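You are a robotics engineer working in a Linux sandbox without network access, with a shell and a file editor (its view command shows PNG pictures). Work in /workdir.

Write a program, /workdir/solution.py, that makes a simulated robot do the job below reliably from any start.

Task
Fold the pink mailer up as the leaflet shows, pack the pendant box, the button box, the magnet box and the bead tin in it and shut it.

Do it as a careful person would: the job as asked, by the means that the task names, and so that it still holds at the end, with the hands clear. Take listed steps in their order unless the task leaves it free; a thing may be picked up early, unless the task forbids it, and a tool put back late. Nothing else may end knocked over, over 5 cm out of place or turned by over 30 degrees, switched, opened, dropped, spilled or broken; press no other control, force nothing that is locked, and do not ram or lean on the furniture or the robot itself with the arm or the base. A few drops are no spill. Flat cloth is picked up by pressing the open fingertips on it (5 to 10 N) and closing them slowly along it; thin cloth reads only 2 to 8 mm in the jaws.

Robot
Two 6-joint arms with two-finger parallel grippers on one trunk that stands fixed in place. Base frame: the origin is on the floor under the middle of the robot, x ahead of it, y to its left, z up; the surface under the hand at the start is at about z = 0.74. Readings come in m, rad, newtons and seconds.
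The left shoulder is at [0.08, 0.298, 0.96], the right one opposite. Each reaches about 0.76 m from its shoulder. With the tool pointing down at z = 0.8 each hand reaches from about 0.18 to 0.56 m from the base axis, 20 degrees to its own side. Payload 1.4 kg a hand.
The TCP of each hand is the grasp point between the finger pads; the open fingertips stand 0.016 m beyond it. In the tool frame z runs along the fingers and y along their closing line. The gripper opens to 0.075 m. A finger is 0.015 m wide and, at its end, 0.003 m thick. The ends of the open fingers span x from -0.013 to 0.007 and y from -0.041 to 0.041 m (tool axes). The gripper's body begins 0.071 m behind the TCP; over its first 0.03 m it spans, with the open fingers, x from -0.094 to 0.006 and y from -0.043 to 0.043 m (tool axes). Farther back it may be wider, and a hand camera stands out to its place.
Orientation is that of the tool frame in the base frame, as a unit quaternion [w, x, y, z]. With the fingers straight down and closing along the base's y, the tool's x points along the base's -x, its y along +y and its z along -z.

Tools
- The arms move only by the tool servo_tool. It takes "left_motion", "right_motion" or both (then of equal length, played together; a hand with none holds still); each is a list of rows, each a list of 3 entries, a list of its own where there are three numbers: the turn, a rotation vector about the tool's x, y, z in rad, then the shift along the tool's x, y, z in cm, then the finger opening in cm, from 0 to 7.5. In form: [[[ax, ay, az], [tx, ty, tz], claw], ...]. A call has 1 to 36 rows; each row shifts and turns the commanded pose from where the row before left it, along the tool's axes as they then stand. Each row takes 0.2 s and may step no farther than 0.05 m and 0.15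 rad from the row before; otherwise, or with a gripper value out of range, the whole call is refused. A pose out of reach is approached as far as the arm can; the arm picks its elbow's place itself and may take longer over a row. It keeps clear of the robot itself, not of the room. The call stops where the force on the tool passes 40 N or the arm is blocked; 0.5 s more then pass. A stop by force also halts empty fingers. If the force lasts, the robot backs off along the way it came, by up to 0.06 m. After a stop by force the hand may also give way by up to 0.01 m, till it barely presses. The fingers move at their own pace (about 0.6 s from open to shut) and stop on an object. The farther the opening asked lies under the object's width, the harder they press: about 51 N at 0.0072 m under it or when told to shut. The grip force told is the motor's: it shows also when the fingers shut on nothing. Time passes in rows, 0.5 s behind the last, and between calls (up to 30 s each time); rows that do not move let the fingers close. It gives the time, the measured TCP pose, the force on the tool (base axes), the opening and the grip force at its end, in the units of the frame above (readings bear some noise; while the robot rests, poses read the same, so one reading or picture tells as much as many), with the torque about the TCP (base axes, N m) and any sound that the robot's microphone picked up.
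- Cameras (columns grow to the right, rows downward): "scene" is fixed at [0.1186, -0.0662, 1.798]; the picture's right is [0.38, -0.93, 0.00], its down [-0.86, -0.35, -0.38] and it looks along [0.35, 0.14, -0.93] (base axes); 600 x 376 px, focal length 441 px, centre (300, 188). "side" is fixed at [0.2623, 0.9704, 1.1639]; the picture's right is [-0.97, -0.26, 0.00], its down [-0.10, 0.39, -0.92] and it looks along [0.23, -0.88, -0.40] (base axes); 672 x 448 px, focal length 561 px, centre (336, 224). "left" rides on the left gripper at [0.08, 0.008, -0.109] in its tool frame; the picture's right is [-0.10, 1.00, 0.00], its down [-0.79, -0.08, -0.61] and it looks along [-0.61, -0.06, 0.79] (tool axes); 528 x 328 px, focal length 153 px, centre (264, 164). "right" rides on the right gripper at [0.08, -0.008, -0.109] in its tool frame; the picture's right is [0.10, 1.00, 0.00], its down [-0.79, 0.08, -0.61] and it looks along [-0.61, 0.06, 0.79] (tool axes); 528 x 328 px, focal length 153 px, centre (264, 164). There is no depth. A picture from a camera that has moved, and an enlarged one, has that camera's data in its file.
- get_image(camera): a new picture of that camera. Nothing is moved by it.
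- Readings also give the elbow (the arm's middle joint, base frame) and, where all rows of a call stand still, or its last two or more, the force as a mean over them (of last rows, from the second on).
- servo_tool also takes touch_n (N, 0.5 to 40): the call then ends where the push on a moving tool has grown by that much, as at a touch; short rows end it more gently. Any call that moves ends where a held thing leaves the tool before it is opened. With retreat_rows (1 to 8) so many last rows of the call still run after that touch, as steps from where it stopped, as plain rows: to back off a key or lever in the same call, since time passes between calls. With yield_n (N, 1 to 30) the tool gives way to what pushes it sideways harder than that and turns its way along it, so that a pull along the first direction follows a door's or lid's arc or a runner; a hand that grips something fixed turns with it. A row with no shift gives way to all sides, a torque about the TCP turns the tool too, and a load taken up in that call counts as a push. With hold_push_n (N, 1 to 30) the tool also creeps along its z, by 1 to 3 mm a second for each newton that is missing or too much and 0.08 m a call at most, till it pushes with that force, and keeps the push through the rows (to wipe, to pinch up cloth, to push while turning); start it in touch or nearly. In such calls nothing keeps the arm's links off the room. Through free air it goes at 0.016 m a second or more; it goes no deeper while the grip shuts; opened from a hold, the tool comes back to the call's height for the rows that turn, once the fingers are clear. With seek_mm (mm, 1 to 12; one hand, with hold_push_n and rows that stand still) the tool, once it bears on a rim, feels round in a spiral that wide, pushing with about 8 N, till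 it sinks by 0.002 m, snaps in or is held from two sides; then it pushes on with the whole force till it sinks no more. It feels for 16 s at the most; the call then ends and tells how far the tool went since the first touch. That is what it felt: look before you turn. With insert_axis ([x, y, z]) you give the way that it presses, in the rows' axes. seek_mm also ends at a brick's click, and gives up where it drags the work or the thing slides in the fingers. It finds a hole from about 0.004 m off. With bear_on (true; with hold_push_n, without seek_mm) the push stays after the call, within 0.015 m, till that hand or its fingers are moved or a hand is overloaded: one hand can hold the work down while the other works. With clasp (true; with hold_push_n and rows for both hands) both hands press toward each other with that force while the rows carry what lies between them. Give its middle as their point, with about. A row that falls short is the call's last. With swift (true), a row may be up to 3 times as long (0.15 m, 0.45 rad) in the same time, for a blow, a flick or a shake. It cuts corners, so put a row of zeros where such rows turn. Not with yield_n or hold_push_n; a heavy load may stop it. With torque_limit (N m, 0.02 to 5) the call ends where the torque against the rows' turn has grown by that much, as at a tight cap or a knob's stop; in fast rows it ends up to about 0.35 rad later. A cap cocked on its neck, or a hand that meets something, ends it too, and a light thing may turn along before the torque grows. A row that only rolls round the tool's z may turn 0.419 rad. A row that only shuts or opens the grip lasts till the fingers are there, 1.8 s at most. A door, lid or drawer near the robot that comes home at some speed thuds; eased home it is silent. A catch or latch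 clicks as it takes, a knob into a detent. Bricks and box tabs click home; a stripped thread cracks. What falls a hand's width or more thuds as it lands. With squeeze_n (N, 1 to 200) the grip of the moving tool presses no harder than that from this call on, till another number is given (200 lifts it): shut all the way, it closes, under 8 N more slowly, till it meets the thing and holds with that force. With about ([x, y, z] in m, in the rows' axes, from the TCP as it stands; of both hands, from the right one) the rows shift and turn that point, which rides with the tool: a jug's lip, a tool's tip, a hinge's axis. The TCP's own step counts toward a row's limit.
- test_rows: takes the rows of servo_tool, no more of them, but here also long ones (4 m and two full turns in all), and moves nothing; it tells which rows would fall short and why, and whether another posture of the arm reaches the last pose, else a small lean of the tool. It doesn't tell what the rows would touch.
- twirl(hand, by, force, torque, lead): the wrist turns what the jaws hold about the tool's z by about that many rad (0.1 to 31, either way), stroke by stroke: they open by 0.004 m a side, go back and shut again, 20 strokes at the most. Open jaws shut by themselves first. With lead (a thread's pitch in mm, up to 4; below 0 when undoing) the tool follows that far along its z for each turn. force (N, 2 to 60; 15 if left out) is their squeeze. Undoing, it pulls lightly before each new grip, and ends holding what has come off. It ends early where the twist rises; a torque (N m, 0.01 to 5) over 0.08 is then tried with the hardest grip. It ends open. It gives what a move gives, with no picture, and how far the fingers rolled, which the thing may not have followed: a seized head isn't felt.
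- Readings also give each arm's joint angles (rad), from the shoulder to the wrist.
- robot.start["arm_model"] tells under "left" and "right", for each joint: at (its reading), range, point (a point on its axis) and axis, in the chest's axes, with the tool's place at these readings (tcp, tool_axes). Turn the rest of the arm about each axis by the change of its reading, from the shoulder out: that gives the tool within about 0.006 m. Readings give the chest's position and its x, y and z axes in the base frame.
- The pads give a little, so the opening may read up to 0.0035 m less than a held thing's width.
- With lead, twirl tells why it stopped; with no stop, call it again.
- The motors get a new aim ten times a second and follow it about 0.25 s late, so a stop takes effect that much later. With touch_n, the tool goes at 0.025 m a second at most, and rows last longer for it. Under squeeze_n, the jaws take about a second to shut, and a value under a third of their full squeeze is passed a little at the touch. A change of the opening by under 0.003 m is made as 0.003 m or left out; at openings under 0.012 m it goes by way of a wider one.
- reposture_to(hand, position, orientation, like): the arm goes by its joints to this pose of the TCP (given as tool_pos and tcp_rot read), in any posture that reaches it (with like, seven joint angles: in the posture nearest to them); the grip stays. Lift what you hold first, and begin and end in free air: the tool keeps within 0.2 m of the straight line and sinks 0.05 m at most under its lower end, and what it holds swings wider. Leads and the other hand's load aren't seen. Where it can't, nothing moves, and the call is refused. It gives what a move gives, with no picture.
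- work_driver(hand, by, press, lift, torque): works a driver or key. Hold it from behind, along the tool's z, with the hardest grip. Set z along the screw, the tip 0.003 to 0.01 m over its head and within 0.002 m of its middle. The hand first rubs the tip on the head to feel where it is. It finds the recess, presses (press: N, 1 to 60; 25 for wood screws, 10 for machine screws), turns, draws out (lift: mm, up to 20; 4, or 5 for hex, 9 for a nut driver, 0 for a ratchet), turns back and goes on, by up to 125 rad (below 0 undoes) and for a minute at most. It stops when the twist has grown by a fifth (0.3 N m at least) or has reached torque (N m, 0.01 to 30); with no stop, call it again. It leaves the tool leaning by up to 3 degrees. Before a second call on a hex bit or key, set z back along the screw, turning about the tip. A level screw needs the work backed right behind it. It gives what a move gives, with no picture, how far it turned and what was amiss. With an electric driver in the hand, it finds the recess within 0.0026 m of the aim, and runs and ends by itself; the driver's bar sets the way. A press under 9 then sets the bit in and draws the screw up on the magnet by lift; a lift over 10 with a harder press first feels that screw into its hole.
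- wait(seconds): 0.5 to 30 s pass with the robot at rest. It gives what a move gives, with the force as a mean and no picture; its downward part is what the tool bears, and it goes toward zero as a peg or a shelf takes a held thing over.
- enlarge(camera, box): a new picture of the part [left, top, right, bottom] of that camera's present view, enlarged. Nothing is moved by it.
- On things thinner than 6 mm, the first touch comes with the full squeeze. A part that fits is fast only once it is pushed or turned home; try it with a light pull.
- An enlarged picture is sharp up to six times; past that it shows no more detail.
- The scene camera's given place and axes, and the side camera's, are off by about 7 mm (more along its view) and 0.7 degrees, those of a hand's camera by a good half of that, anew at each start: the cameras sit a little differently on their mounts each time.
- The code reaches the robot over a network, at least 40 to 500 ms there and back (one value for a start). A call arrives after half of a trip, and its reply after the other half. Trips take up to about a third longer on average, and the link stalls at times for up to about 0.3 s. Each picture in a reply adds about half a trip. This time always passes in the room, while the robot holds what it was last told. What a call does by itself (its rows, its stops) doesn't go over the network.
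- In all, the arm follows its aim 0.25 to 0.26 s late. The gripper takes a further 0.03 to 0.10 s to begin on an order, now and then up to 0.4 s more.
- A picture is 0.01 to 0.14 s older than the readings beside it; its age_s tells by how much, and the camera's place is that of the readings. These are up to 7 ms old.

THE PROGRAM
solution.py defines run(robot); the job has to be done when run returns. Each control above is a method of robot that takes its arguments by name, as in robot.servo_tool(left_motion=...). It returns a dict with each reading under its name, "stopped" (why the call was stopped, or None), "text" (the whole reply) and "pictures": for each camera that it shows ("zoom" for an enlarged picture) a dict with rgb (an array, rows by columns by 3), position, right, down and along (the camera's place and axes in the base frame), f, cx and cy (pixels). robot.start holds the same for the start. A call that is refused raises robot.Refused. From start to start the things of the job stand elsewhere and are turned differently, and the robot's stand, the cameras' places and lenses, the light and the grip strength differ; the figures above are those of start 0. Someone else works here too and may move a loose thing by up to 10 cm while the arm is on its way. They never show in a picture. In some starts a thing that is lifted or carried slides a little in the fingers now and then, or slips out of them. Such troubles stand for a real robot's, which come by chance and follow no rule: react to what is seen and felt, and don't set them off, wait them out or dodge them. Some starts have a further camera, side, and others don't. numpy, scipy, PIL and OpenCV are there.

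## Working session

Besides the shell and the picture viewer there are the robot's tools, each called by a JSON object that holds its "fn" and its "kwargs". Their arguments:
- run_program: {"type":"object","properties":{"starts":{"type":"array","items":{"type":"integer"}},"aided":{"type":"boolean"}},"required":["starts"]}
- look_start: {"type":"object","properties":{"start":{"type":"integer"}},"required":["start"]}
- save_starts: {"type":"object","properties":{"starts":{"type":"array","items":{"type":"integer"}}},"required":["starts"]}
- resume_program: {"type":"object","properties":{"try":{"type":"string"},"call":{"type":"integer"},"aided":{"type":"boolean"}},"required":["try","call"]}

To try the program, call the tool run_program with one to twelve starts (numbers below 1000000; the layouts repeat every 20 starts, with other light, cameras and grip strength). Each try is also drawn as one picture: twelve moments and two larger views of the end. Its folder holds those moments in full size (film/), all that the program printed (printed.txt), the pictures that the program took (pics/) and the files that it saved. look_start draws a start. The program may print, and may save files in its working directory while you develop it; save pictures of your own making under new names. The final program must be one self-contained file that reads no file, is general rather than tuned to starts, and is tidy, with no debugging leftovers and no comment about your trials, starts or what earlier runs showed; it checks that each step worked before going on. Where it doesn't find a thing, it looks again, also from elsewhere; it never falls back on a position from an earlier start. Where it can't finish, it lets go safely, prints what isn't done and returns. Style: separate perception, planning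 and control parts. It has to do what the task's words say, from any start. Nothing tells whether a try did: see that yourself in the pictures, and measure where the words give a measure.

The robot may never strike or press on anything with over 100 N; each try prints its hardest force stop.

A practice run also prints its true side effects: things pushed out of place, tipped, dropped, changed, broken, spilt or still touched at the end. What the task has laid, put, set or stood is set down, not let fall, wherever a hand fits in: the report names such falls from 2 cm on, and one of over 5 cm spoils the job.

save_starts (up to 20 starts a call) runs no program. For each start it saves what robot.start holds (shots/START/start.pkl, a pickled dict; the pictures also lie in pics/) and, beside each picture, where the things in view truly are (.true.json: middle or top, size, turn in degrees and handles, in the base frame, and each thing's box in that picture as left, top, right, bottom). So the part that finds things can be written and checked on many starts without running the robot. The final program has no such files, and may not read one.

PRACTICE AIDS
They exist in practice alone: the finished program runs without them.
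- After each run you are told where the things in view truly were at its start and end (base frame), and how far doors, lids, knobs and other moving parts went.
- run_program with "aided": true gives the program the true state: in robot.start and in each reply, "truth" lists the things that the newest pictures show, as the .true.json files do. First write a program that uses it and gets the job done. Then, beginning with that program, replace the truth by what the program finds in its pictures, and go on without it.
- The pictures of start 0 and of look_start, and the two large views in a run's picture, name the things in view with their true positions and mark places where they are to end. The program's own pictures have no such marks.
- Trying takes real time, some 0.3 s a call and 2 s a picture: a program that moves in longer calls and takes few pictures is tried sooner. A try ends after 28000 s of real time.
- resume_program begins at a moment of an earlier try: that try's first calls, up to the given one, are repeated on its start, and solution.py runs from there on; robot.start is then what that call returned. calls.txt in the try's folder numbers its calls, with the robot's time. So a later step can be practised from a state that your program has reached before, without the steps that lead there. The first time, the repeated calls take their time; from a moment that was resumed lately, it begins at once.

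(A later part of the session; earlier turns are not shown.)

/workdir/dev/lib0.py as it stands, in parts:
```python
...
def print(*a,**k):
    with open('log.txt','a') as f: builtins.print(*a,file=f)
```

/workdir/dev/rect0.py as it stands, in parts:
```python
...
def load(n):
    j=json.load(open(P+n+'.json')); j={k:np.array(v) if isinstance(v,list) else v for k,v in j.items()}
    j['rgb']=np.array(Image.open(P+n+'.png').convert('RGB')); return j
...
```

```bash
cd /workdir; cat dev/model.py; cat dev/e2.py; cat dev/log.txt log.txt 2>/dev/null | tail -30
```

```text
import sys; sys.path.insert(0,'/workdir/dev')
from lib0 import *
from scipy.spatial import ConvexHull
import cv2
def T(R=np.eye(3),p=(0,0,0)):
    M=np.eye(4); M[:3,:3]=R; M[:3,3]=p; return M
def ap(M,P): return np.asarray(P)@M[:3,:3].T+M[:3,3]
def box(x0,x1,y0,y1,z0,z1): return np.array([[x,y,z] for x in(x0,x1) for y in(y0,y1) for z in(z0,z1)])/1000
def cyl(a,b,r,n=12):
    a=np.array(a,float);b=np.array(b,float); d=unit(b-a); u=unit(np.cross(d,[.3,.5,.81])); v=np.cross(d,u)
    c=[r*(np.cos(t)*u+np.sin(t)*v) for t in np.arange(n)*2*np.pi/n]
    return np.array([p+k for p in(a,b) for k in c])/1000
def fk(hand,q):
    Y=T(rz(q[0]),(0.06,0.3*SIDE[hand],0.96)); U=Y@T(ry(q[1]),(0.02,0,0)); F=U@T(ry(q[2]),(0,0,.264))
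    J4=F@T(ry(q[3]-np.pi),(-.06,0,.245)); J5=J4@T(rx(q[4]),(0,0,-.074)); Rt=rz(q[5])@R0
    return dict(upper=U,fore=F,j4=J4,j5=J5,tool=J5@T(Rt,Rt@[0.044,0,0.1663]))
def finger(s,w):
    """convex pieces of one finger (mm), inner face at y=s*w/2"""
    P=[[(7,0,16),(-3,0,16),(7,3,16),(-3,3,16),(7,0,-9),(-23,0,-9),(7,7,-9),(-23,5,-9)],
       [(7,0,-9),(-23,0,-9),(7,7,-9),(-23,5,-9),(7,0,-46),(-62,0,-46),(7,22,-46),(-62,14,-46)],
       [(7,0,-46),(-62,0,-46),(7,22,-46),(-62,14,-46),(7,0,-71),(7,30,-71),(-92,0,-58),(-92,18,-58),(-92,0,-71),(-92,18,-71)]]
    return [(np.array(p,float)*[1,s,1]+[0,s*w*500,0])/1000 for p in P]
def parts(hand,w):
    s=SIDE[hand]
    out=[('upper',cyl((0,0,0),(0,0,264),32)),('upper',cyl((0,-48,264),(0,48,264),33)),
     ('fore',cyl((0,0,0),(-60,0,55),33)),('fore',cyl((-60,0,45),(-60,0,245),26)),('fore',cyl((-60,-35,245),(-60,35,245),30)),
     ('j4',cyl((0,-33,0),(0,33,0),29)),('j4',box(0,50,-25,25,-50,-25)),('j4',cyl((38,0,-74),(92,0,-74),29)),('j5',cyl((0,0,28),(0,0,-36),30)),
     ('tool',cyl((-44,0,-135),(-44,0,-88),29)),('tool',box(-90,6,-45,45,-88,-71)),('tool',box(-90,-72,-15,15,-110,-88)),
     ('tool',cyl((-20,0,-128),(85,8*s,-125),6,6)),('tool',cyl((82,8*s,-112),(94,8*s,-128),14,6))]
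    for k in(1,-1): out+=[('tool',p) for p in finger(k,w)]
    return out
def arm(hand,q,w):
    f=fk(hand,q); return [ap(f[l],p) for l,p in parts(hand,w)]
def draw(img,pic,polys,col=(0,255,0)):
    for p in polys:
        if ((p-pic['position'])@pic['along']).min()<.01: continue
        u=cv2.convexHull((proj(pic,p)*16).astype(np.int32)); cv2.polylines(img,[u],True,col,1,cv2.LINE_AA,4)
    return img

from scipy import ndimage
class Solid:
    """signed distance grid and surface points of a set of convex pieces"""
    def __init__(s,polys,h=.002,pad=.05,step=.006):
        A=np.vstack(polys); s.lo=A.min(0)-pad; s.h=h; n=np.ceil((A.max(0)+pad-s.lo)/h).astype(int)+1
        G=np.stack(np.meshgrid(*[s.lo[i]+h*np.arange(n[i]) for i in range(3)],indexing='ij'),-1).astype(np.float32)
        d=np.full(n,1.,np.float32); pts=[]
        for p in polys:
            H=ConvexHull(p); E=np.unique(H.equations.round(6),axis=0).astype(np.float32); dd=np.full(n,-1.,np.float32)
            for e in E: dd=np.maximum(dd,G@e[:3]+e[3])
            d=np.minimum(d,dd)
            for t in p[H.simplices]:
                k=int(np.ceil(max(np.linalg.norm(t[i]-t[i-1]) for i in range(3))/step*1.5))
                pts+=[(t[0]*i+t[1]*j+t[2]*(k-i-j))/k for i in range(k+1) for j in range(k+1-i)]
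        e=ndimage.distance_transform_edt(d>h/2)*h; s.d=np.where(d>3*h,np.maximum(d,e),d).astype(np.float32); s.pad=pad
        pts=np.vstack([A,np.array(pts)]); pts=pts[s.sd(pts)>-.0015]
        _,i=np.unique(np.round(pts/step).astype(int),axis=0,return_index=True); s.P=np.vstack([A,pts[i]]); s.c=(A.min(0)+A.max(0))/2; s.r=np.linalg.norm(A-s.c,axis=1).max()
    def sd(s,P): return np.minimum(ndimage.map_coordinates(s.d,((P-s.lo)/s.h).T,order=1,cval=s.pad),s.pad)
def _solids():
    f='/tmp/solids.pkl'
    if os.path.exists(f) and os.path.getmtime(f)>os.path.getmtime('/workdir/dev/model.py'): return pickle.load(open(f,'rb'))
    P=parts('left',0)[:-6]; S={k:Solid([p for l,p in P if l==k],h=.003 if k in('upper','fore') else .002) for k in('upper','fore','j4','j5','tool')}
    S['toolR']=Solid([p for l,p in parts('right',0)[:-6] if l=='tool'])
    S['f+']=Solid(finger(1,0),h=.0015,step=.003); S['f-']=Solid(finger(-1,0),h=.0015,step=.003)
    pickle.dump(S,open(f,'wb')); return S
_S=None
def bodies(hand,q,w):
    global _S
    if _S is None: _S=_solids()
    f=fk(hand,q); o=[(k,_S[k+'R' if k=='tool' and hand=='right' else k],f[k]) for k in('upper','fore','j4','j5','tool')]
    return o+[('f+',_S['f+'],f['tool']@T(p=(0,w/2,0))),('f-',_S['f-'],f['tool']@T(p=(0,-w/2,0)))]
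def dist(A,B):
    best=(.05,None,None)
    for na,a,Ta in A:
        for nb,b,Tb in B:
            if np.linalg.norm(ap(Ta,a.c)-ap(Tb,b.c))-a.r-b.r>best[0]: continue
            d=b.sd(ap(np.linalg.inv(Tb)@Ta,a.P)).min() if len(a.P)<len(b.P) else a.sd(ap(np.linalg.inv(Ta)@Tb,b.P)).min()
            if d<best[0]: best=(float(d),na,nb)
    return best
def gap(L,R):
    return dist(bodies('left',ik('left',L[0],L[1])[0],L[2]),bodies('right',ik('right',R[0],R[1])[0],R[2]))
def run(robot):
    var=startno()//20
    e=Ex(robot); g=e.g; X=-24; w=.06
    Lp=lambda y,z,t: e.P((X,y,z),(0,tn(t),-1),(-1,0,0),w,-1); e.set('left',-1,w)
    g.move(right=[e.P((-5,35,45),(-.35,0,-1),(0,-1,0))],left=[Lp(-140,40,14)],v=.2)
    e.down('right'); zr=g.pose('right')[0].copy(); Rr=g.cmd['right'][1]
    for t0,push in [[(14,14),(14,20),(18,20),(18,28)],[(18,14),(14,28),(22,20),(11,20)]][var%2]:
        print('try',t0,push); e.upd()
        g.go('right',(zr,Rr)); g.go('left',Lp(-138,30,t0)); e.down('left',.018); z0=e.tip('left')[2]; e.say('touch','left')
        g.go('right',(zr-[0,0,.016],Rr),v=.04)
        g.go('left',Lp(-137,z0-.7,t0),Lp(-126,z0-1,t0),v=.04); e.say('meet','left')
        g.go('left',Lp(-128.8+push,z0-1-push*.1,t0),v=.04); e.say('edge','left')
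        for a in (2,4,7,12,20,32,48):
            r=77-push*(1-a/160)
            g.go('left',Lp(-51.5-r*cs(a),z0+1+(77-(77-r)*.25)*sn(a),t0),v=.08); e.say('lift %d'%a,'left')
            if a==4: g.zoom('side',e.W(X,-128,5),.03)
            if (e.ang('FW') or 0)<1.5 and a>5: break
        g.by('left',e.D(0,-.06,0.01),v=.1); e.say('off','left')
        if e.ang('FW')>8: break
z8 | l ik 1.05(J3) low 89 FW:f-=5 | r ik 0.81(J4) low 70 B:f-=-1 BW:f-=7 | gap 12 f+ tool
z15 | l ik 1.05(J3) low 96  | r ik 0.81(J4) low 70 B:f-=-1 BW:f-=7 | gap 7 f+ tool
z25 | l ik 1.06(J3) low 106  | r ik 0.81(J4) low 70 B:f-=-1 BW:f-=7 | gap 2 f+ tool
z35 | l ik 1.03(J4) low 116  | r ik 0.81(J4) low 70 B:f-=-1 BW:f-=7 | gap -1 f+ tool
```

```bash
cd /workdir; ls runs | tail -30; ls shots/16 shots/16/pics; cat shots/16/pics/*scene*.true.json | head -120; cat dev/mont.py; cat dev/mk.sh
```

```text
002_start0
003_start0
004_start16
005_start16
006_start16
007_start10
008_start16
009_start16
010_start16
011_start16
012_start16
013_start16
014_start16
014_start36
015_start0
016_start16
016_start36
017_start36
018_start16
018_start36
019_start16
019_start36
020_start16
020_start36
021_start16
021_start36
022_start16
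023_start16
023_start36
shots/16:
pics
start.pkl

shots/16/pics:
000_left.json
000_left.png
000_left.true.json
000_right.json
000_right.png
000_right.true.json
000_scene.json
000_scene.png
000_scene.true.json
000_side.json
000_side.png
000_side.true.json
{"time_s": 0.0, "things": [{"name": "pink mailer", "centre": [0.384, 0.004, 0.741], "size": [0.166, 0.103, 0.003], "yaw": -94.0, "tilt": 0, "foot_top_z": [0.74, 0.743], "box": [259, 181, 336, 243]}, {"name": "pendant box", "centre": [0.564, 0.199, 0.748], "size": [0.064, 0.046, 0.016], "yaw": 64.0, "tilt": 0, "foot_top_z": [0.74, 0.755], "box": [233, 110, 262, 139]}, {"name": "pink mailer inside", "top": [0.388, 0.003, 0.743], "size": [0.122, 0.076], "yaw": -94.0}, {"name": "button box", "centre": [0.535, 0.317, 0.748], "size": [0.058, 0.044, 0.016], "yaw": 130.0, "tilt": 0, "foot_top_z": [0.74, 0.755], "box": [188, 109, 215, 133]}, {"name": "magnet box", "centre": [0.49, -0.245, 0.748], "size": [0.05, 0.05, 0.016], "yaw": 169.0, "tilt": 0, "foot_top_z": [0.74, 0.755], "box": [391, 187, 419, 214]}, {"name": "bead tin", "centre": [0.35, -0.351, 0.748], "size": [0.048, 0.048, 0.016], "yaw": 58.0, "tilt": 0, "foot_top_z": [0.74, 0.756], "box": [423, 258, 444, 278]}, {"name": "pink mailer left inner wall", "centre": [0.396, 0.208, 0.741], "handles": [[0.398, 0.238, 0.741]], "moves": "turns", "axis": [1.0, -0.06, 0.0], "pivot": [0.394, 0.17, 0.741], "now": 0.0, "shut_open": [90.0, 0.0], "box": [202, 162, 244, 206]}, {"name": "pink mailer left wall top", "centre": [0.394, 0.167, 0.741], "moves": "turns", "axis": [1.0, -0.06, 0.0], "pivot": [0.394, 0.164, 0.741], "now": 0.0, "shut_open": [90.0, 0.0], "box": [229, 171, 246, 206]}, {"name": "pink mailer right inner wall", "centre": [0.371, -0.201, 0.741], "handles": [[0.369, -0.231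, 0.741]], "moves": "turns", "axis": [-1.0, 0.06, 0.0], "pivot": [0.373, -0.163, 0.741], "now": 0.0, "shut_open": [90.0, 0.0], "box": [354, 217, 395, 264]}, {"name": "pink mailer left front ear", "centre": [0.302, 0.112, 0.741], "handles": [[0.306, 0.128, 0.741]], "moves": "turns", "axis": [1.0, -0.06, 0.0], "pivot": [0.298, 0.089, 0.741], "now": -0.0, "shut_open": [90.0, 0.0], "box": [234, 214, 260, 247]}, {"name": "pink mailer left outer wall", "centre": [0.391, 0.125, 0.741], "moves": "turns", "axis": [1.0, -0.06, 0.0], "pivot": [0.389, 0.087, 0.741], "now": -0.0, "shut_open": [90.0, 0.0], "box": [230, 170, 274, 219]}, {"name": "pink mailer right wall top", "centre": [0.374, -0.16, 0.741], "moves": "turns", "axis": [-1.0, 0.06, 0.0], "pivot": [0.374, -0.156, 0.741], "now": 0.0, "shut_open": [90.0, 0.0], "box": [352, 217, 367, 254]}]}#!/usr/bin/env python3
"""mont.py out cols scale files..."""
import sys
from PIL import Image, ImageDraw
import os
def mont(out, cols, scale, files):
    ims=[Image.open(f).convert('RGB') for f in files]
    ims=[i.resize((int(i.width*scale),int(i.height*scale)),Image.LANCZOS) for i in ims]
    w=max(i.width for i in ims); h=max(i.height for i in ims)
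    rows=(len(ims)+cols-1)//cols
    W=Image.new('RGB',(w*cols,h*rows))
    for k,i in enumerate(ims):
        d=ImageDraw.Draw(i); t=os.path.basename(files[k])[:-4]
        d.rectangle([0,0,7*len(t)+4,12],fill=(0,0,0)); d.text((2,0),t,fill=(255,255,0))
        W.paste(i,((k%cols)*w,(k//cols)*h))
    W.save(out)
if __name__=='__main__':
    mont(sys.argv[1],int(sys.argv[2]),float(sys.argv[3]),sys.argv[4:])
#!/bin/bash
# mk.sh files... -> solution.py
cd /workdir; cat "$@" > solution.py; python3 -m py_compile solution.py
```

View /workdir/start0/pics/000_scene.png

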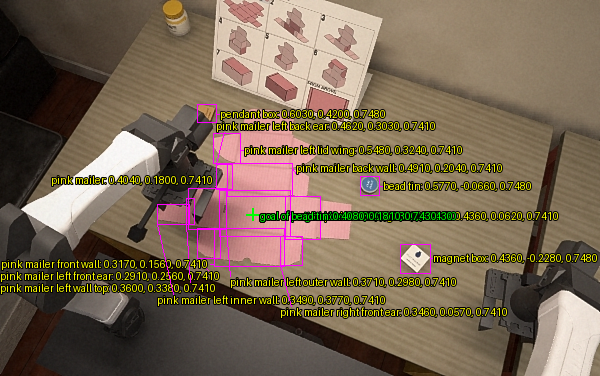

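```bash
cd /workdir; ls runs/023_start16 runs/023_start16/pics runs/021_start16 runs/002_start0/pics runs/003_start0/pics pics | head -120
```

```text
pics:
m.png
m2.png
my_scene0.png
my_scenes0.png
my_scenes1.png
my_side0.png
my_sides.png

runs/002_start0/pics:
000_left.json
000_left.png
000_right.json
000_right.png
000_scene.json
000_scene.png
000_side.json
000_side.png
001_zoom.json
001_zoom.png
002_zoom.json
002_zoom.png
003_zoom.json
003_zoom.png
005_scene.json
005_scene.png
006_zoom.json
006_zoom.png
007_zoom.json
007_zoom.png
008_zoom.json
008_zoom.png
009_zoom.json
009_zoom.png
010_zoom.json
010_zoom.png
011_zoom.json
011_zoom.png
012_zoom.json
012_zoom.png
013_zoom.json
013_zoom.png
014_zoom.json
014_zoom.png
015_zoom.json
015_zoom.png
016_zoom.json
016_zoom.png
017_zoom.json
017_zoom.png

runs/003_start0/pics:
000_left.json
000_left.png
000_right.json
000_right.png
000_scene.json
000_scene.png
000_side.json
000_side.png
013_zoom.json
013_zoom.png
014_left.json
014_left.png
015_zoom.json
015_zoom.png
019_zoom.json
019_zoom.png
021_zoom.json
021_zoom.png
022_zoom.json
022_zoom.png
023_zoom.json
023_zoom.png
026_zoom.json
026_zoom.png

runs/021_start16:
calls.txt
film
film.png
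log.txt
pics
printed.txt
solution.py

runs/023_start16:
calls.txt
film
film.png
log.txt
pics
printed.txt
solution.py

runs/023_start16/pics:
000_left.json
000_left.png
000_right.json
000_right.png
000_scene.json
000_scene.png
000_side.json
000_side.png
015_zoom.json
015_zoom.png
031_zoom.json
031_zoom.png
048_zoom.json
048_zoom.png
065_zoom.json
065_zoom.png
```

```bash
cd /workdir; python3 dev/mont.py pics/m.png 4 0.6 runs/002_start0/pics/0{06,07,08,09,10,11,12,13,14,15,16,17}_zoom.png
```

```text
(no output)
```

View /workdir/pics/m.png

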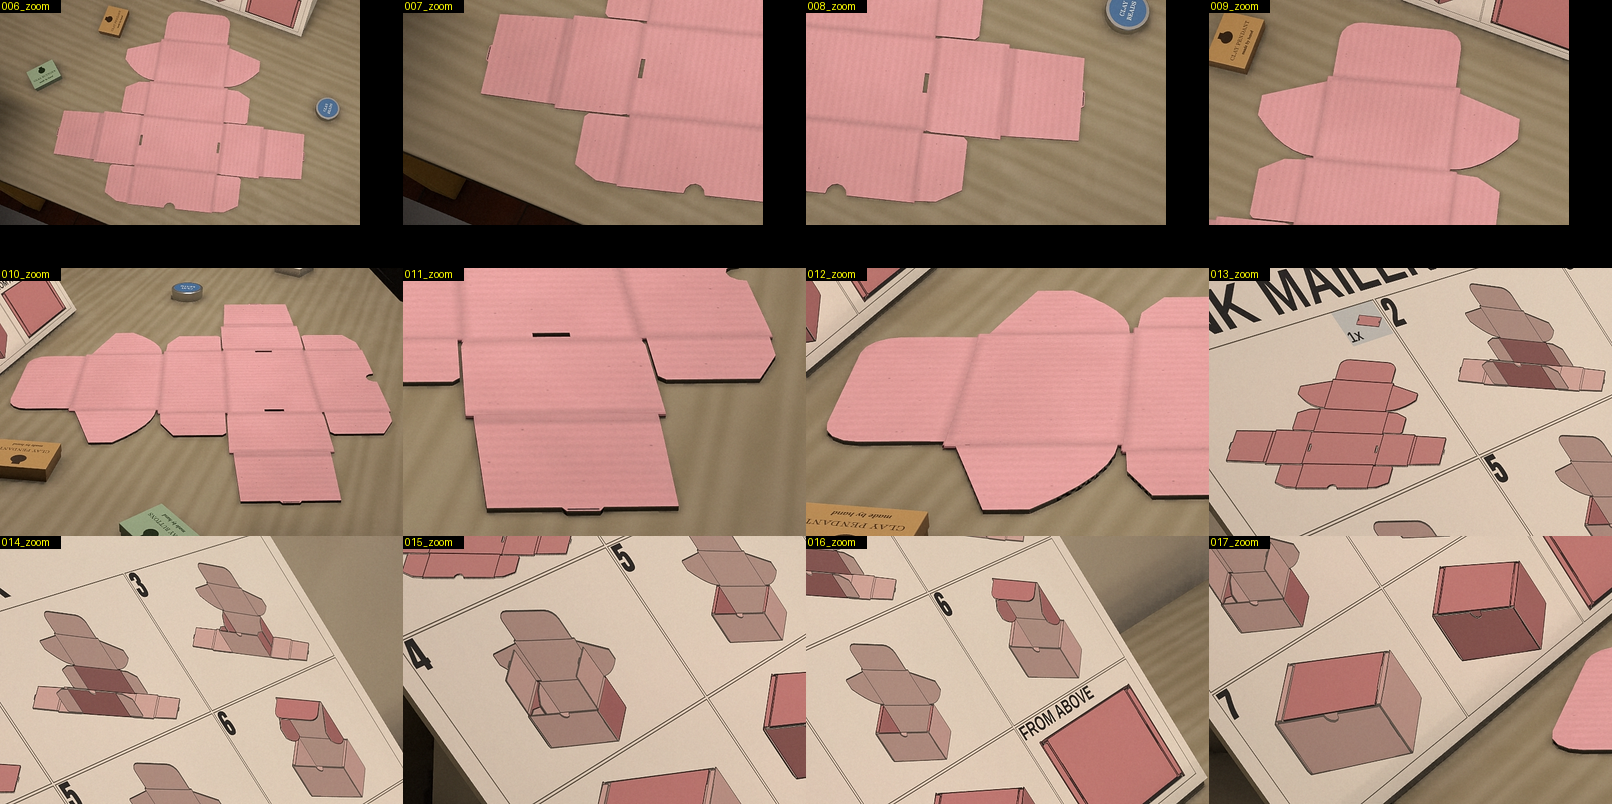

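View /workdir/runs/021_start16/film.png

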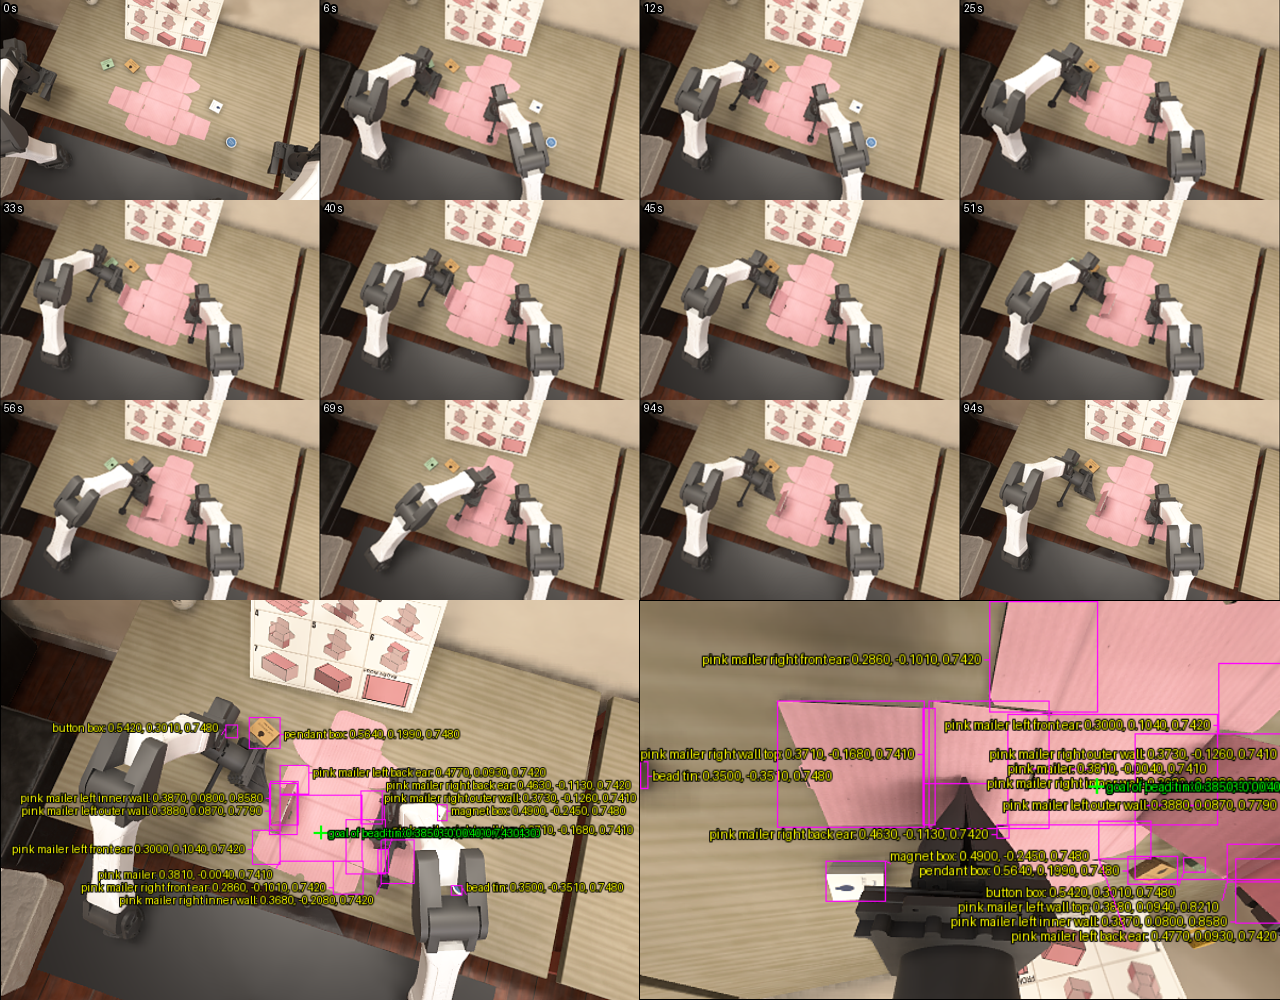

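```bash
cd /workdir; cut -c1-200 runs/021_start16/log.txt | head -60; cut -c1-200 runs/023_start16/log.txt | head -30; head -c 1500 runs/023_start16/printed.txt; head -5 runs/023_start16/calls.txt | cut -c1-200
```

```text
5 t9 touch tip [-256.1  -25.2    0.1] err [-1.1 -0.1  0. ] F [-0.3  0.7  2.6] | [0. 0.] -94.0 t0 
6 t10 press tip [ 38.1 -26.2   3.1] err [-0.2 -1.4 10.9] F [ 9.7  1.  24.9] | [0. 0.] -94.0 t0 
7 t12 edge tip [-237.7  -25.8   -0.3] err [-10.2  -1.    0.1] F [-4.   1.1  3.5] | [0. 0.] -94.0 t0 
8 t14 lift 14 tip [-237.2  -25.2   14.8] err [-10.9  -0.3  -2.6] F [-4.   1.4 -1.3] | [0. 0.] -94.0 t0 LIW=2.3 LOW=2.9 LWT=2.5
9 t15 lift 32 tip [-233.7  -25.5   30.9] err [-11.3  -0.6  -3.5] F [-3.8  0.2 -0.3] | [0. 0.] -94.0 t0 LIW=7.4 LOW=3.7 LWT=7.7
10 t16 lift 50 tip [-226.8  -25.3   46.8] err [-11.5  -0.4  -3.5] F [-4.1  0.4  1.1] | [0. 0.] -94.0 t0 LIW=13.2 LOW=4.3 LWT=13.5
11 t17 lift 63 tip [-215.2  -25.1   59.1] err [-10.1  -0.2  -2.9] F [-2.8  2.   1.3] | [0. 0.] -94.0 t0 LIW=20.0 LOW=1.6 LWT=23.9
12 t18 lift 73 tip [-201.3  -25.2   68.3] err [-7.4 -0.2 -2.6] F [-2.7 -1.5  1.9] | [0. 0.] -94.0 t0 LIW=26.0 LWT=32.6
13 t19 lift 79 tip [-188.   -25.1   74.8] err [-7.9 -0.1 -2.2] F [-3.1  0.7  4.6] | [0. 0.] -94.0 t0 LIW=35.7 LWT=33.9
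14 t20 lift 82 tip [-170.6  -25.3   79. ] err [-5.  -0.3 -0.5] F [-2.5 -0.8  5.1] | [0. 0.] -94.0 t0 LIW=51.5 LWT=32.0
16 t22 off tip [-185.6  -25.2  107.4] err [-0.5 -0.1 -1.7] F [ 1.1  1.  -0.4] | [0. 0.] -94.0 t0 LIW=22.1 LWT=12.1
22 t33 lifted tip [-160.2    1.    63.8] err [-3.5  0.9 -5.3] F [-3.4  1.6 -1. ] | [0. 0.] -94.0 t7 LIW=33.8 LOW=16.6 LWT=24.3 RBE=6.0 RFE=6.1 ROW=6.5 RWT=0.9
23 t34 under tip [-142.2    1.    42.4] err [-10.7   0.8   5.5] F [-23.9   0.4  14.7] | [ 6. -1.] -94.0 t0 LIW=23.9 LOW=31.5 LWT=17.9 RBE=1.2 RFE=1.1 RWT=0.8
24 t36 at 50 tip [-142.3    0.9   37.5] err [-17.1   0.8  -6.5] F [-24.    1.   11.3] | [ 9. -1.] -94.0 t0 LIW=23.9 LOW=26.6 LWT=20.0 RBE=1.2 RFE=1.1 RWT=0.9
25 t38    off tip [-195.2    0.6    5.7] err [-2.1  0.6 -1.2] F [-0.  -1.2  1.4] | [ 9. -1.] -94.0 t0 LIW=23.6 LOW=13.1 LWT=14.6 RBE=1.3 RFE=1.3 RWT=1.1
26 t40 at 70 tip [-110.9    1.1   51.5] err [-3.4  1.1 -4.8] F [-2.1  1.7 -0.6] | [ 9. -1.] -94.0 t3 LIW=22.1 LOW=45.3 LWT=13.3 RBE=3.0 RFE=3.0 ROW=3.2 RWT=1.1
27 t43    off tip [-192.7    0.6   14.5] err [-0.7  0.6 -2.5] F [ 0.7 -1.4  1.3] | [ 9. -1.] -94.0 t0 LIW=21.8 LOW=18.8 LWT=13.3 RBE=1.4 RFE=1.4 RWT=1.1
28 t45 at 90 tip [-91.2  -0.3  56.3] err [-3.9 -0.3 -4.9] F [-2.   2.7 -2.5] | [10. -1.] -94.0 t7 LIW=21.4 LOW=52.8 LWT=13.1 RBE=6.7 RFE=6.8 ROW=7.3 RWT=1.1
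30 t48    off tip [-177.6   -1.    32.6] err [-0.3 -1.  -1.1] F [ 1.  -0.7 -0.1] | [ 9. -1.] -94.0 t0 LIW=21.4 LOW=23.1 LWT=13.0 RBE=1.4 RFE=1.4 RWT=1.1
31 t51 at 110 tip [-69.6   1.5  55. ] err [-3.2  1.4 -4. ] F [-1.5  0.2 -0.5] | [ 9. -1.] -94.0 t2 LIW=21.3 LOW=90.6 LWT=13.0 RBE=1.9 RFE=1.9 ROW=1.9 RWT=1.1
32 t54    off tip [-155.8   -0.1   39.6] err [-1.9 -0.1 -1.8] F [ 0.7 -1.6  0.4] | [ 9. -1.] -94.0 t0 LIW=21.3 LOW=42.3 LWT=13.0 RBE=1.4 RFE=1.4 RWT=1.1
33 t56 at 130 tip [-50.   -0.2  48.6] err [-2.3 -0.2 -1.3] F [-1.7 -1.4  0.4] | [ 9. -1.] -94.0 t0 LIW=21.3 LOW=114.1 LWT=13.0 RBE=1.4 RFE=1.4 RWT=1.1
34 t59    off tip [-133.     0.5   40.8] err [-1.4  0.5 -0.7] F [ 0.9 -0.1  0.8] | [ 9. -1.] -94.0 t0 LIW=21.3 LOW=55.4 LWT=13.0 RBE=1.4 RFE=1.4 RWT=1.1
35 t63 at 150 tip [-34.5   0.1  34. ] err [-1.4  0.2 -1. ] F [-1.6 -2.3  2.7] | [ 9. -1.] -94.0 t0 LIW=21.3 LOW=138.1 LWT=13.0 RBE=1.4 RFE=1.4 RWT=1.1
36 t66    off tip [-121.5    0.5   46.1] err [-0.1  0.5 -1.6] F [ 0.4 -1.4  0. ] | [ 9. -1.] -94.0 t0 LIW=21.3 LOW=70.3 LWT=13.0 RBE=1.4 RFE=1.4 RWT=1.1
37 t69 at 165 tip [-31.3  -0.9  29.4] err [-5.  -0.8  8.5] F [-2.6 -0.2 16. ] | [ 9. -1.] -94.0 t0 LIW=21.3 LOW=141.7 LWT=13.0 RBE=1.4 RFE=1.4 RWT=1.1
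39 t73    off tip [-115.5    0.3   51.7] err [-1.2  0.1 -1.1] F [ 0.6 -1.5  1.5] | [ 9. -1.] -94.0 t0 LIW=21.3 LOW=78.5 LWT=13.0 RBE=1.4 RFE=1.4 RWT=1.1
40 t94 wait tip [-115.4    0.5   51.7] err [-1.1  0.4 -1.1] F [ 0.7 -0.4 -0.3] | [ 8. -2.] -94.0 t0 LIW=21.3 LOW=78.5 LWT=13.0 RBE=1.4 RFE=1.3 RWT=1.1
try 14 14
7 t11 touch tip [ -23.4 -137.     1.8] err [0.4 1.  0. ] F [-0.6 -1.5  1.2] | [0. 0.] -94.0 t0 
9 t14 meet tip [ -24.6 -134.9    1.1] err [-0.9 -8.  -0.8] F [ 0.1 -3.5  3.9] | [0. 0.] -94.0 t0 
10 t15 edge tip [ -25.2 -133.9    0.5] err [ -1.6 -17.2  -1.1] F [ 0.7 -7.2  8.4] | [0. 0.] -94.0 t0 
11 t16 lift 2 tip [ -26.2 -130.3    2.4] err [ -2.6 -14.   -4.9] F [-0.7 -4.7 -0.5] | [-1. -0.] -94.0 t0 FW=0.4
12 t17 lift 4 tip [ -26.1 -130.6    4.1] err [ -2.5 -14.2  -5.8] F [-1.  -3.8 -1.8] | [-1. -0.] -94.0 t0 FW=1.6
14 t19 lift 7 tip [ -26.2 -130.5    8.5] err [ -2.6 -14.2  -5.3] F [ 0.4 -3.9 -1. ] | [-1. -0.] -94.0 t0 FW=4.9
15 t20 lift 12 tip [ -24.9 -121.3   15.6] err [-1.2 -6.2 -3.5] F [ 0.5 -0.5 -2.1] | [-1. -0.] -94.0 t0 
16 t22 off tip [ -22.7 -171.3   27.1] err [ 1.1  3.  -1.2] F [ 1.9  0.4 -0.5] | [-1. -0.] -94.0 t0 
try 14 20
20 t26 touch tip [ -24.4 -134.7    1.8] err [-0.6  3.3  0. ] F [1.5 0.3 1.7] | [0. 0.] -94.0 t0 
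22 t29 meet tip [ -25.1 -131.5    1.3] err [-1.4 -4.7 -0.4] F [ 0.3 -3.3  3.3] | [0. 0.] -94.0 t0 
23 t31 edge tip [ -26.4 -129.9    0.3] err [ -2.9 -19.   -1. ] F [ 1.  -8.   9.3] | [0. 0.] -94.0 t0 
24 t32 lift 2 tip [ -27.2 -128.5    3.4] err [ -3.7 -17.7  -4.4] F [-1.  -5.6 -0.9] | [-1.  2.] -94.0 t0 FW=1.3
25 t33 lift 4 tip [ -27.8 -128.2    5.4] err [ -4.2 -17.2  -5. ] F [-0.4 -5.4 -0.7] | [-1.  2.] -94.0 t0 FW=2.9
27 t34 lift 7 tip [ -27.9 -127.8    8.1] err [ -4.4 -16.8  -6. ] F [-0.2 -4.9 -2.4] | [-1.  2.] -94.0 t0 FW=4.9
28 t35 lift 12 tip [ -27.8 -127.3   14.9] err [ -4.2 -16.6  -5.2] F [-0.7 -4.8 -2.2] | [-1.  2.] -94.0 t0 FW=9.6
29 t36 lift 20 tip [ -27.7 -115.4   26.2] err [-3.4 -6.9 -2.7] F [ 1.9  0.2 -5.6] | [-2.  2.] -94.0 t0 
30 t38 off tip [ -23.9 -164.3   38.8] err [0.  3.3 1. ] F [ 1.1  0.4 -0.8] | [-2.  2.] -94.0 t0 
try 18 20
34 t43 touch tip [ -23.9 -135.6    2.3] err [-0.   2.5  0. ] F [1.2 0.9 1.9] | [0. 0.] -94.0 t0 
36 t46 meet tip [ -24.9 -131.9    2. ] err [-1.2 -5.1 -0.2] F [-1.2 -3.8  0. ] | [0. 0.] -94.0 t0 
37 t47 edge tip [ -26.6 -130.1    0.5] err [ -3.  -18.8  -1.5] F [ 2.6 -8.9 13.6] | [0. 0.] -94.0 t0 
38 t48 lift 2 tip [ -27.5 -128.6    1.9] err [ -4.  -17.3  -6.6] F [ 2.  -3.9 -0.2] | [-1.  1.] -95.0 t0 
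39 t49 lift 4 tip [ -28.5 -127.8    4.5] err [ -4.9 -16.5  -6.3] F [ 1.7 -3.7 -0.9] | [-2.  2.] -95.0 t0 FW=1.7
41 t51 lift 7 tip [ -28.6 -127.9    7.4] err [ -5.1 -16.6  -7.2] F [ 1.  -4.3 -1.8] | [-2.  2.] -95.0 t0 FW=3.8
42 t52 lift 12 tip [ -28.7 -126.9   14. ] err [ -5.  -15.9  -6.7] F [ 1.2 -4.7 -2.4] | [-2.  2.] -95.0 t0 FW=8.6
43 t53 lift 20 tip [ -28.1 -114.    24.4] err [-4.  -5.3 -5. ] F [ 1.6 -0.3 -4.6] | [-3.  2.] -95.0 t0 
44 t54 off tip [ -24.  -163.7   36.8] err [-0.1  3.9 -1.6] F [ 1.   0.1 -0.1] | [-3.  2.] -95.0 t0 
try 18 28
1 3.5 s servo_tool
2 4.6 s servo_tool
3 6.5 s servo_tool
4 7.5 s servo_tool
5 8.6 s servo_tool
```

```bash
cd /workdir
python3 - <<'E'
import json,glob
for s in range(20):
    t=json.load(open(f'shots/{s}/pics/000_scene.true.json'))['things']
    d={x['name']:x for x in t}
    m=d.get('pink mailer')
    print(s,m and (m['centre'][:2],m['yaw']),[(n.split()[0],d[n]['centre'][:2]) for n in d if not n.startswith('pink')], len(glob.glob(f'shots/{s}/pics/*side.png')))
E
python3 dev/mont.py pics/m.png 3 0.9 shots/11/pics/000_{scene,side,left}.png shots/10/pics/000_{scene,side,right}.png
```

```text
0 ([0.404, 0.18], -75.0) [('pendant', [0.603, 0.42]), ('button', [0.437, 0.498]), ('magnet', [0.436, -0.228]), ('bead', [0.577, -0.066])] 1
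1 ([0.315, 0.096], -98.0) [('pendant', [0.278, 0.519]), ('button', [0.452, 0.287]), ('magnet', [0.39, -0.192]), ('bead', [0.259, -0.237])] 1
2 ([0.497, -0.066], -36.0) [('pendant', [0.348, 0.298]), ('button', [0.456, 0.28]), ('magnet', [0.321, -0.323]), ('bead', [0.549, -0.307])] 1
3 ([0.353, -0.019], -69.0) [('pendant', [0.447, 0.404]), ('button', [0.418, 0.262]), ('magnet', [0.533, -0.173]), ('bead', [0.32, -0.257])] 1
4 ([0.469, 0.158], 146.0) [('pendant', [0.276, 0.398]), ('button', [0.514, 0.508]), ('magnet', [0.318, -0.232]), ('bead', [0.479, -0.243])] 1
5 ([0.423, -0.032], -96.0) [('pendant', [0.632, 0.16]), ('button', [0.475, 0.319]), ('magnet', [0.453, -0.412]), ('bead', [0.314, -0.251])] 1
6 ([0.338, -0.009], -88.0) [('pendant', [0.331, 0.31]), ('button', [0.439, 0.269]), ('magnet', [0.295, -0.321]), ('bead', [0.217, -0.218])] 1
7 ([0.403, 0.099], -94.0) [('pendant', [0.417, 0.489]), ('button', [0.31, 0.318]), ('magnet', [0.502, -0.24]), ('bead', [0.289, -0.089])] 1
8 ([0.408, 0.005], -100.0) [('pendant', [0.561, 0.236]), ('button', [0.403, 0.33]), ('magnet', [0.493, -0.251]), ('bead', [0.327, -0.318])] 1
9 ([0.355, 0.094], -88.0) [('pendant', [0.263, 0.366]), ('button', [0.464, 0.319]), ('magnet', [0.356, -0.23]), ('bead', [0.523, -0.25])] 1
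10 ([0.457, -0.012], -69.0) [('pendant', [0.395, 0.279]), ('button', [0.541, 0.277]), ('magnet', [0.673, -0.22]), ('bead', [0.489, -0.35])] 1
11 ([0.252, 0.054], -68.0) [('pendant', [0.299, 0.359]), ('button', [0.454, 0.33]), ('magnet', [0.379, -0.221]), ('bead', [0.541, -0.109])] 1
12 ([0.329, 0.074], -65.0) [('pendant', [0.312, 0.4]), ('button', [0.467, 0.423]), ('magnet', [0.45, -0.215]), ('bead', [0.278, -0.217])] 1
13 ([0.336, 0.067], -98.0) [('pendant', [0.504, 0.339]), ('button', [0.289, 0.355]), ('magnet', [0.396, -0.234]), ('bead', [0.308, -0.262])] 1
14 ([0.445, 0.113], -73.0) [('pendant', [0.557, 0.443]), ('button', [0.466, 0.389]), ('magnet', [0.689, -0.107]), ('bead', [0.463, -0.26])] 1
15 ([0.4, 0.029], -57.0) [('pendant', [0.395, 0.248]), ('button', [0.416, 0.346]), ('magnet', [0.648, -0.179]), ('bead', [0.695, -0.277])] 1
16 ([0.384, 0.004], -94.0) [('pendant', [0.564, 0.199]), ('button', [0.535, 0.317]), ('magnet', [0.49, -0.245]), ('bead', [0.35, -0.351])] 1
17 ([0.389, -0.004], -101.0) [('pendant', [0.34, 0.407]), ('button', [0.312, 0.204]), ('magnet', [0.411, -0.385]), ('bead', [0.518, -0.25])] 1
18 ([0.432, 0.127], -76.0) [('pendant', [0.351, 0.499]), ('button', [0.63, 0.367]), ('magnet', [0.322, -0.225]), ('bead', [0.361, -0.076])] 1
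19 ([0.479, 0.053], 123.0) [('pendant', [0.289, 0.254]), ('button', [0.438, 0.367]), ('magnet', [0.379, -0.226]), ('bead', [0.279, -0.307])] 1
```

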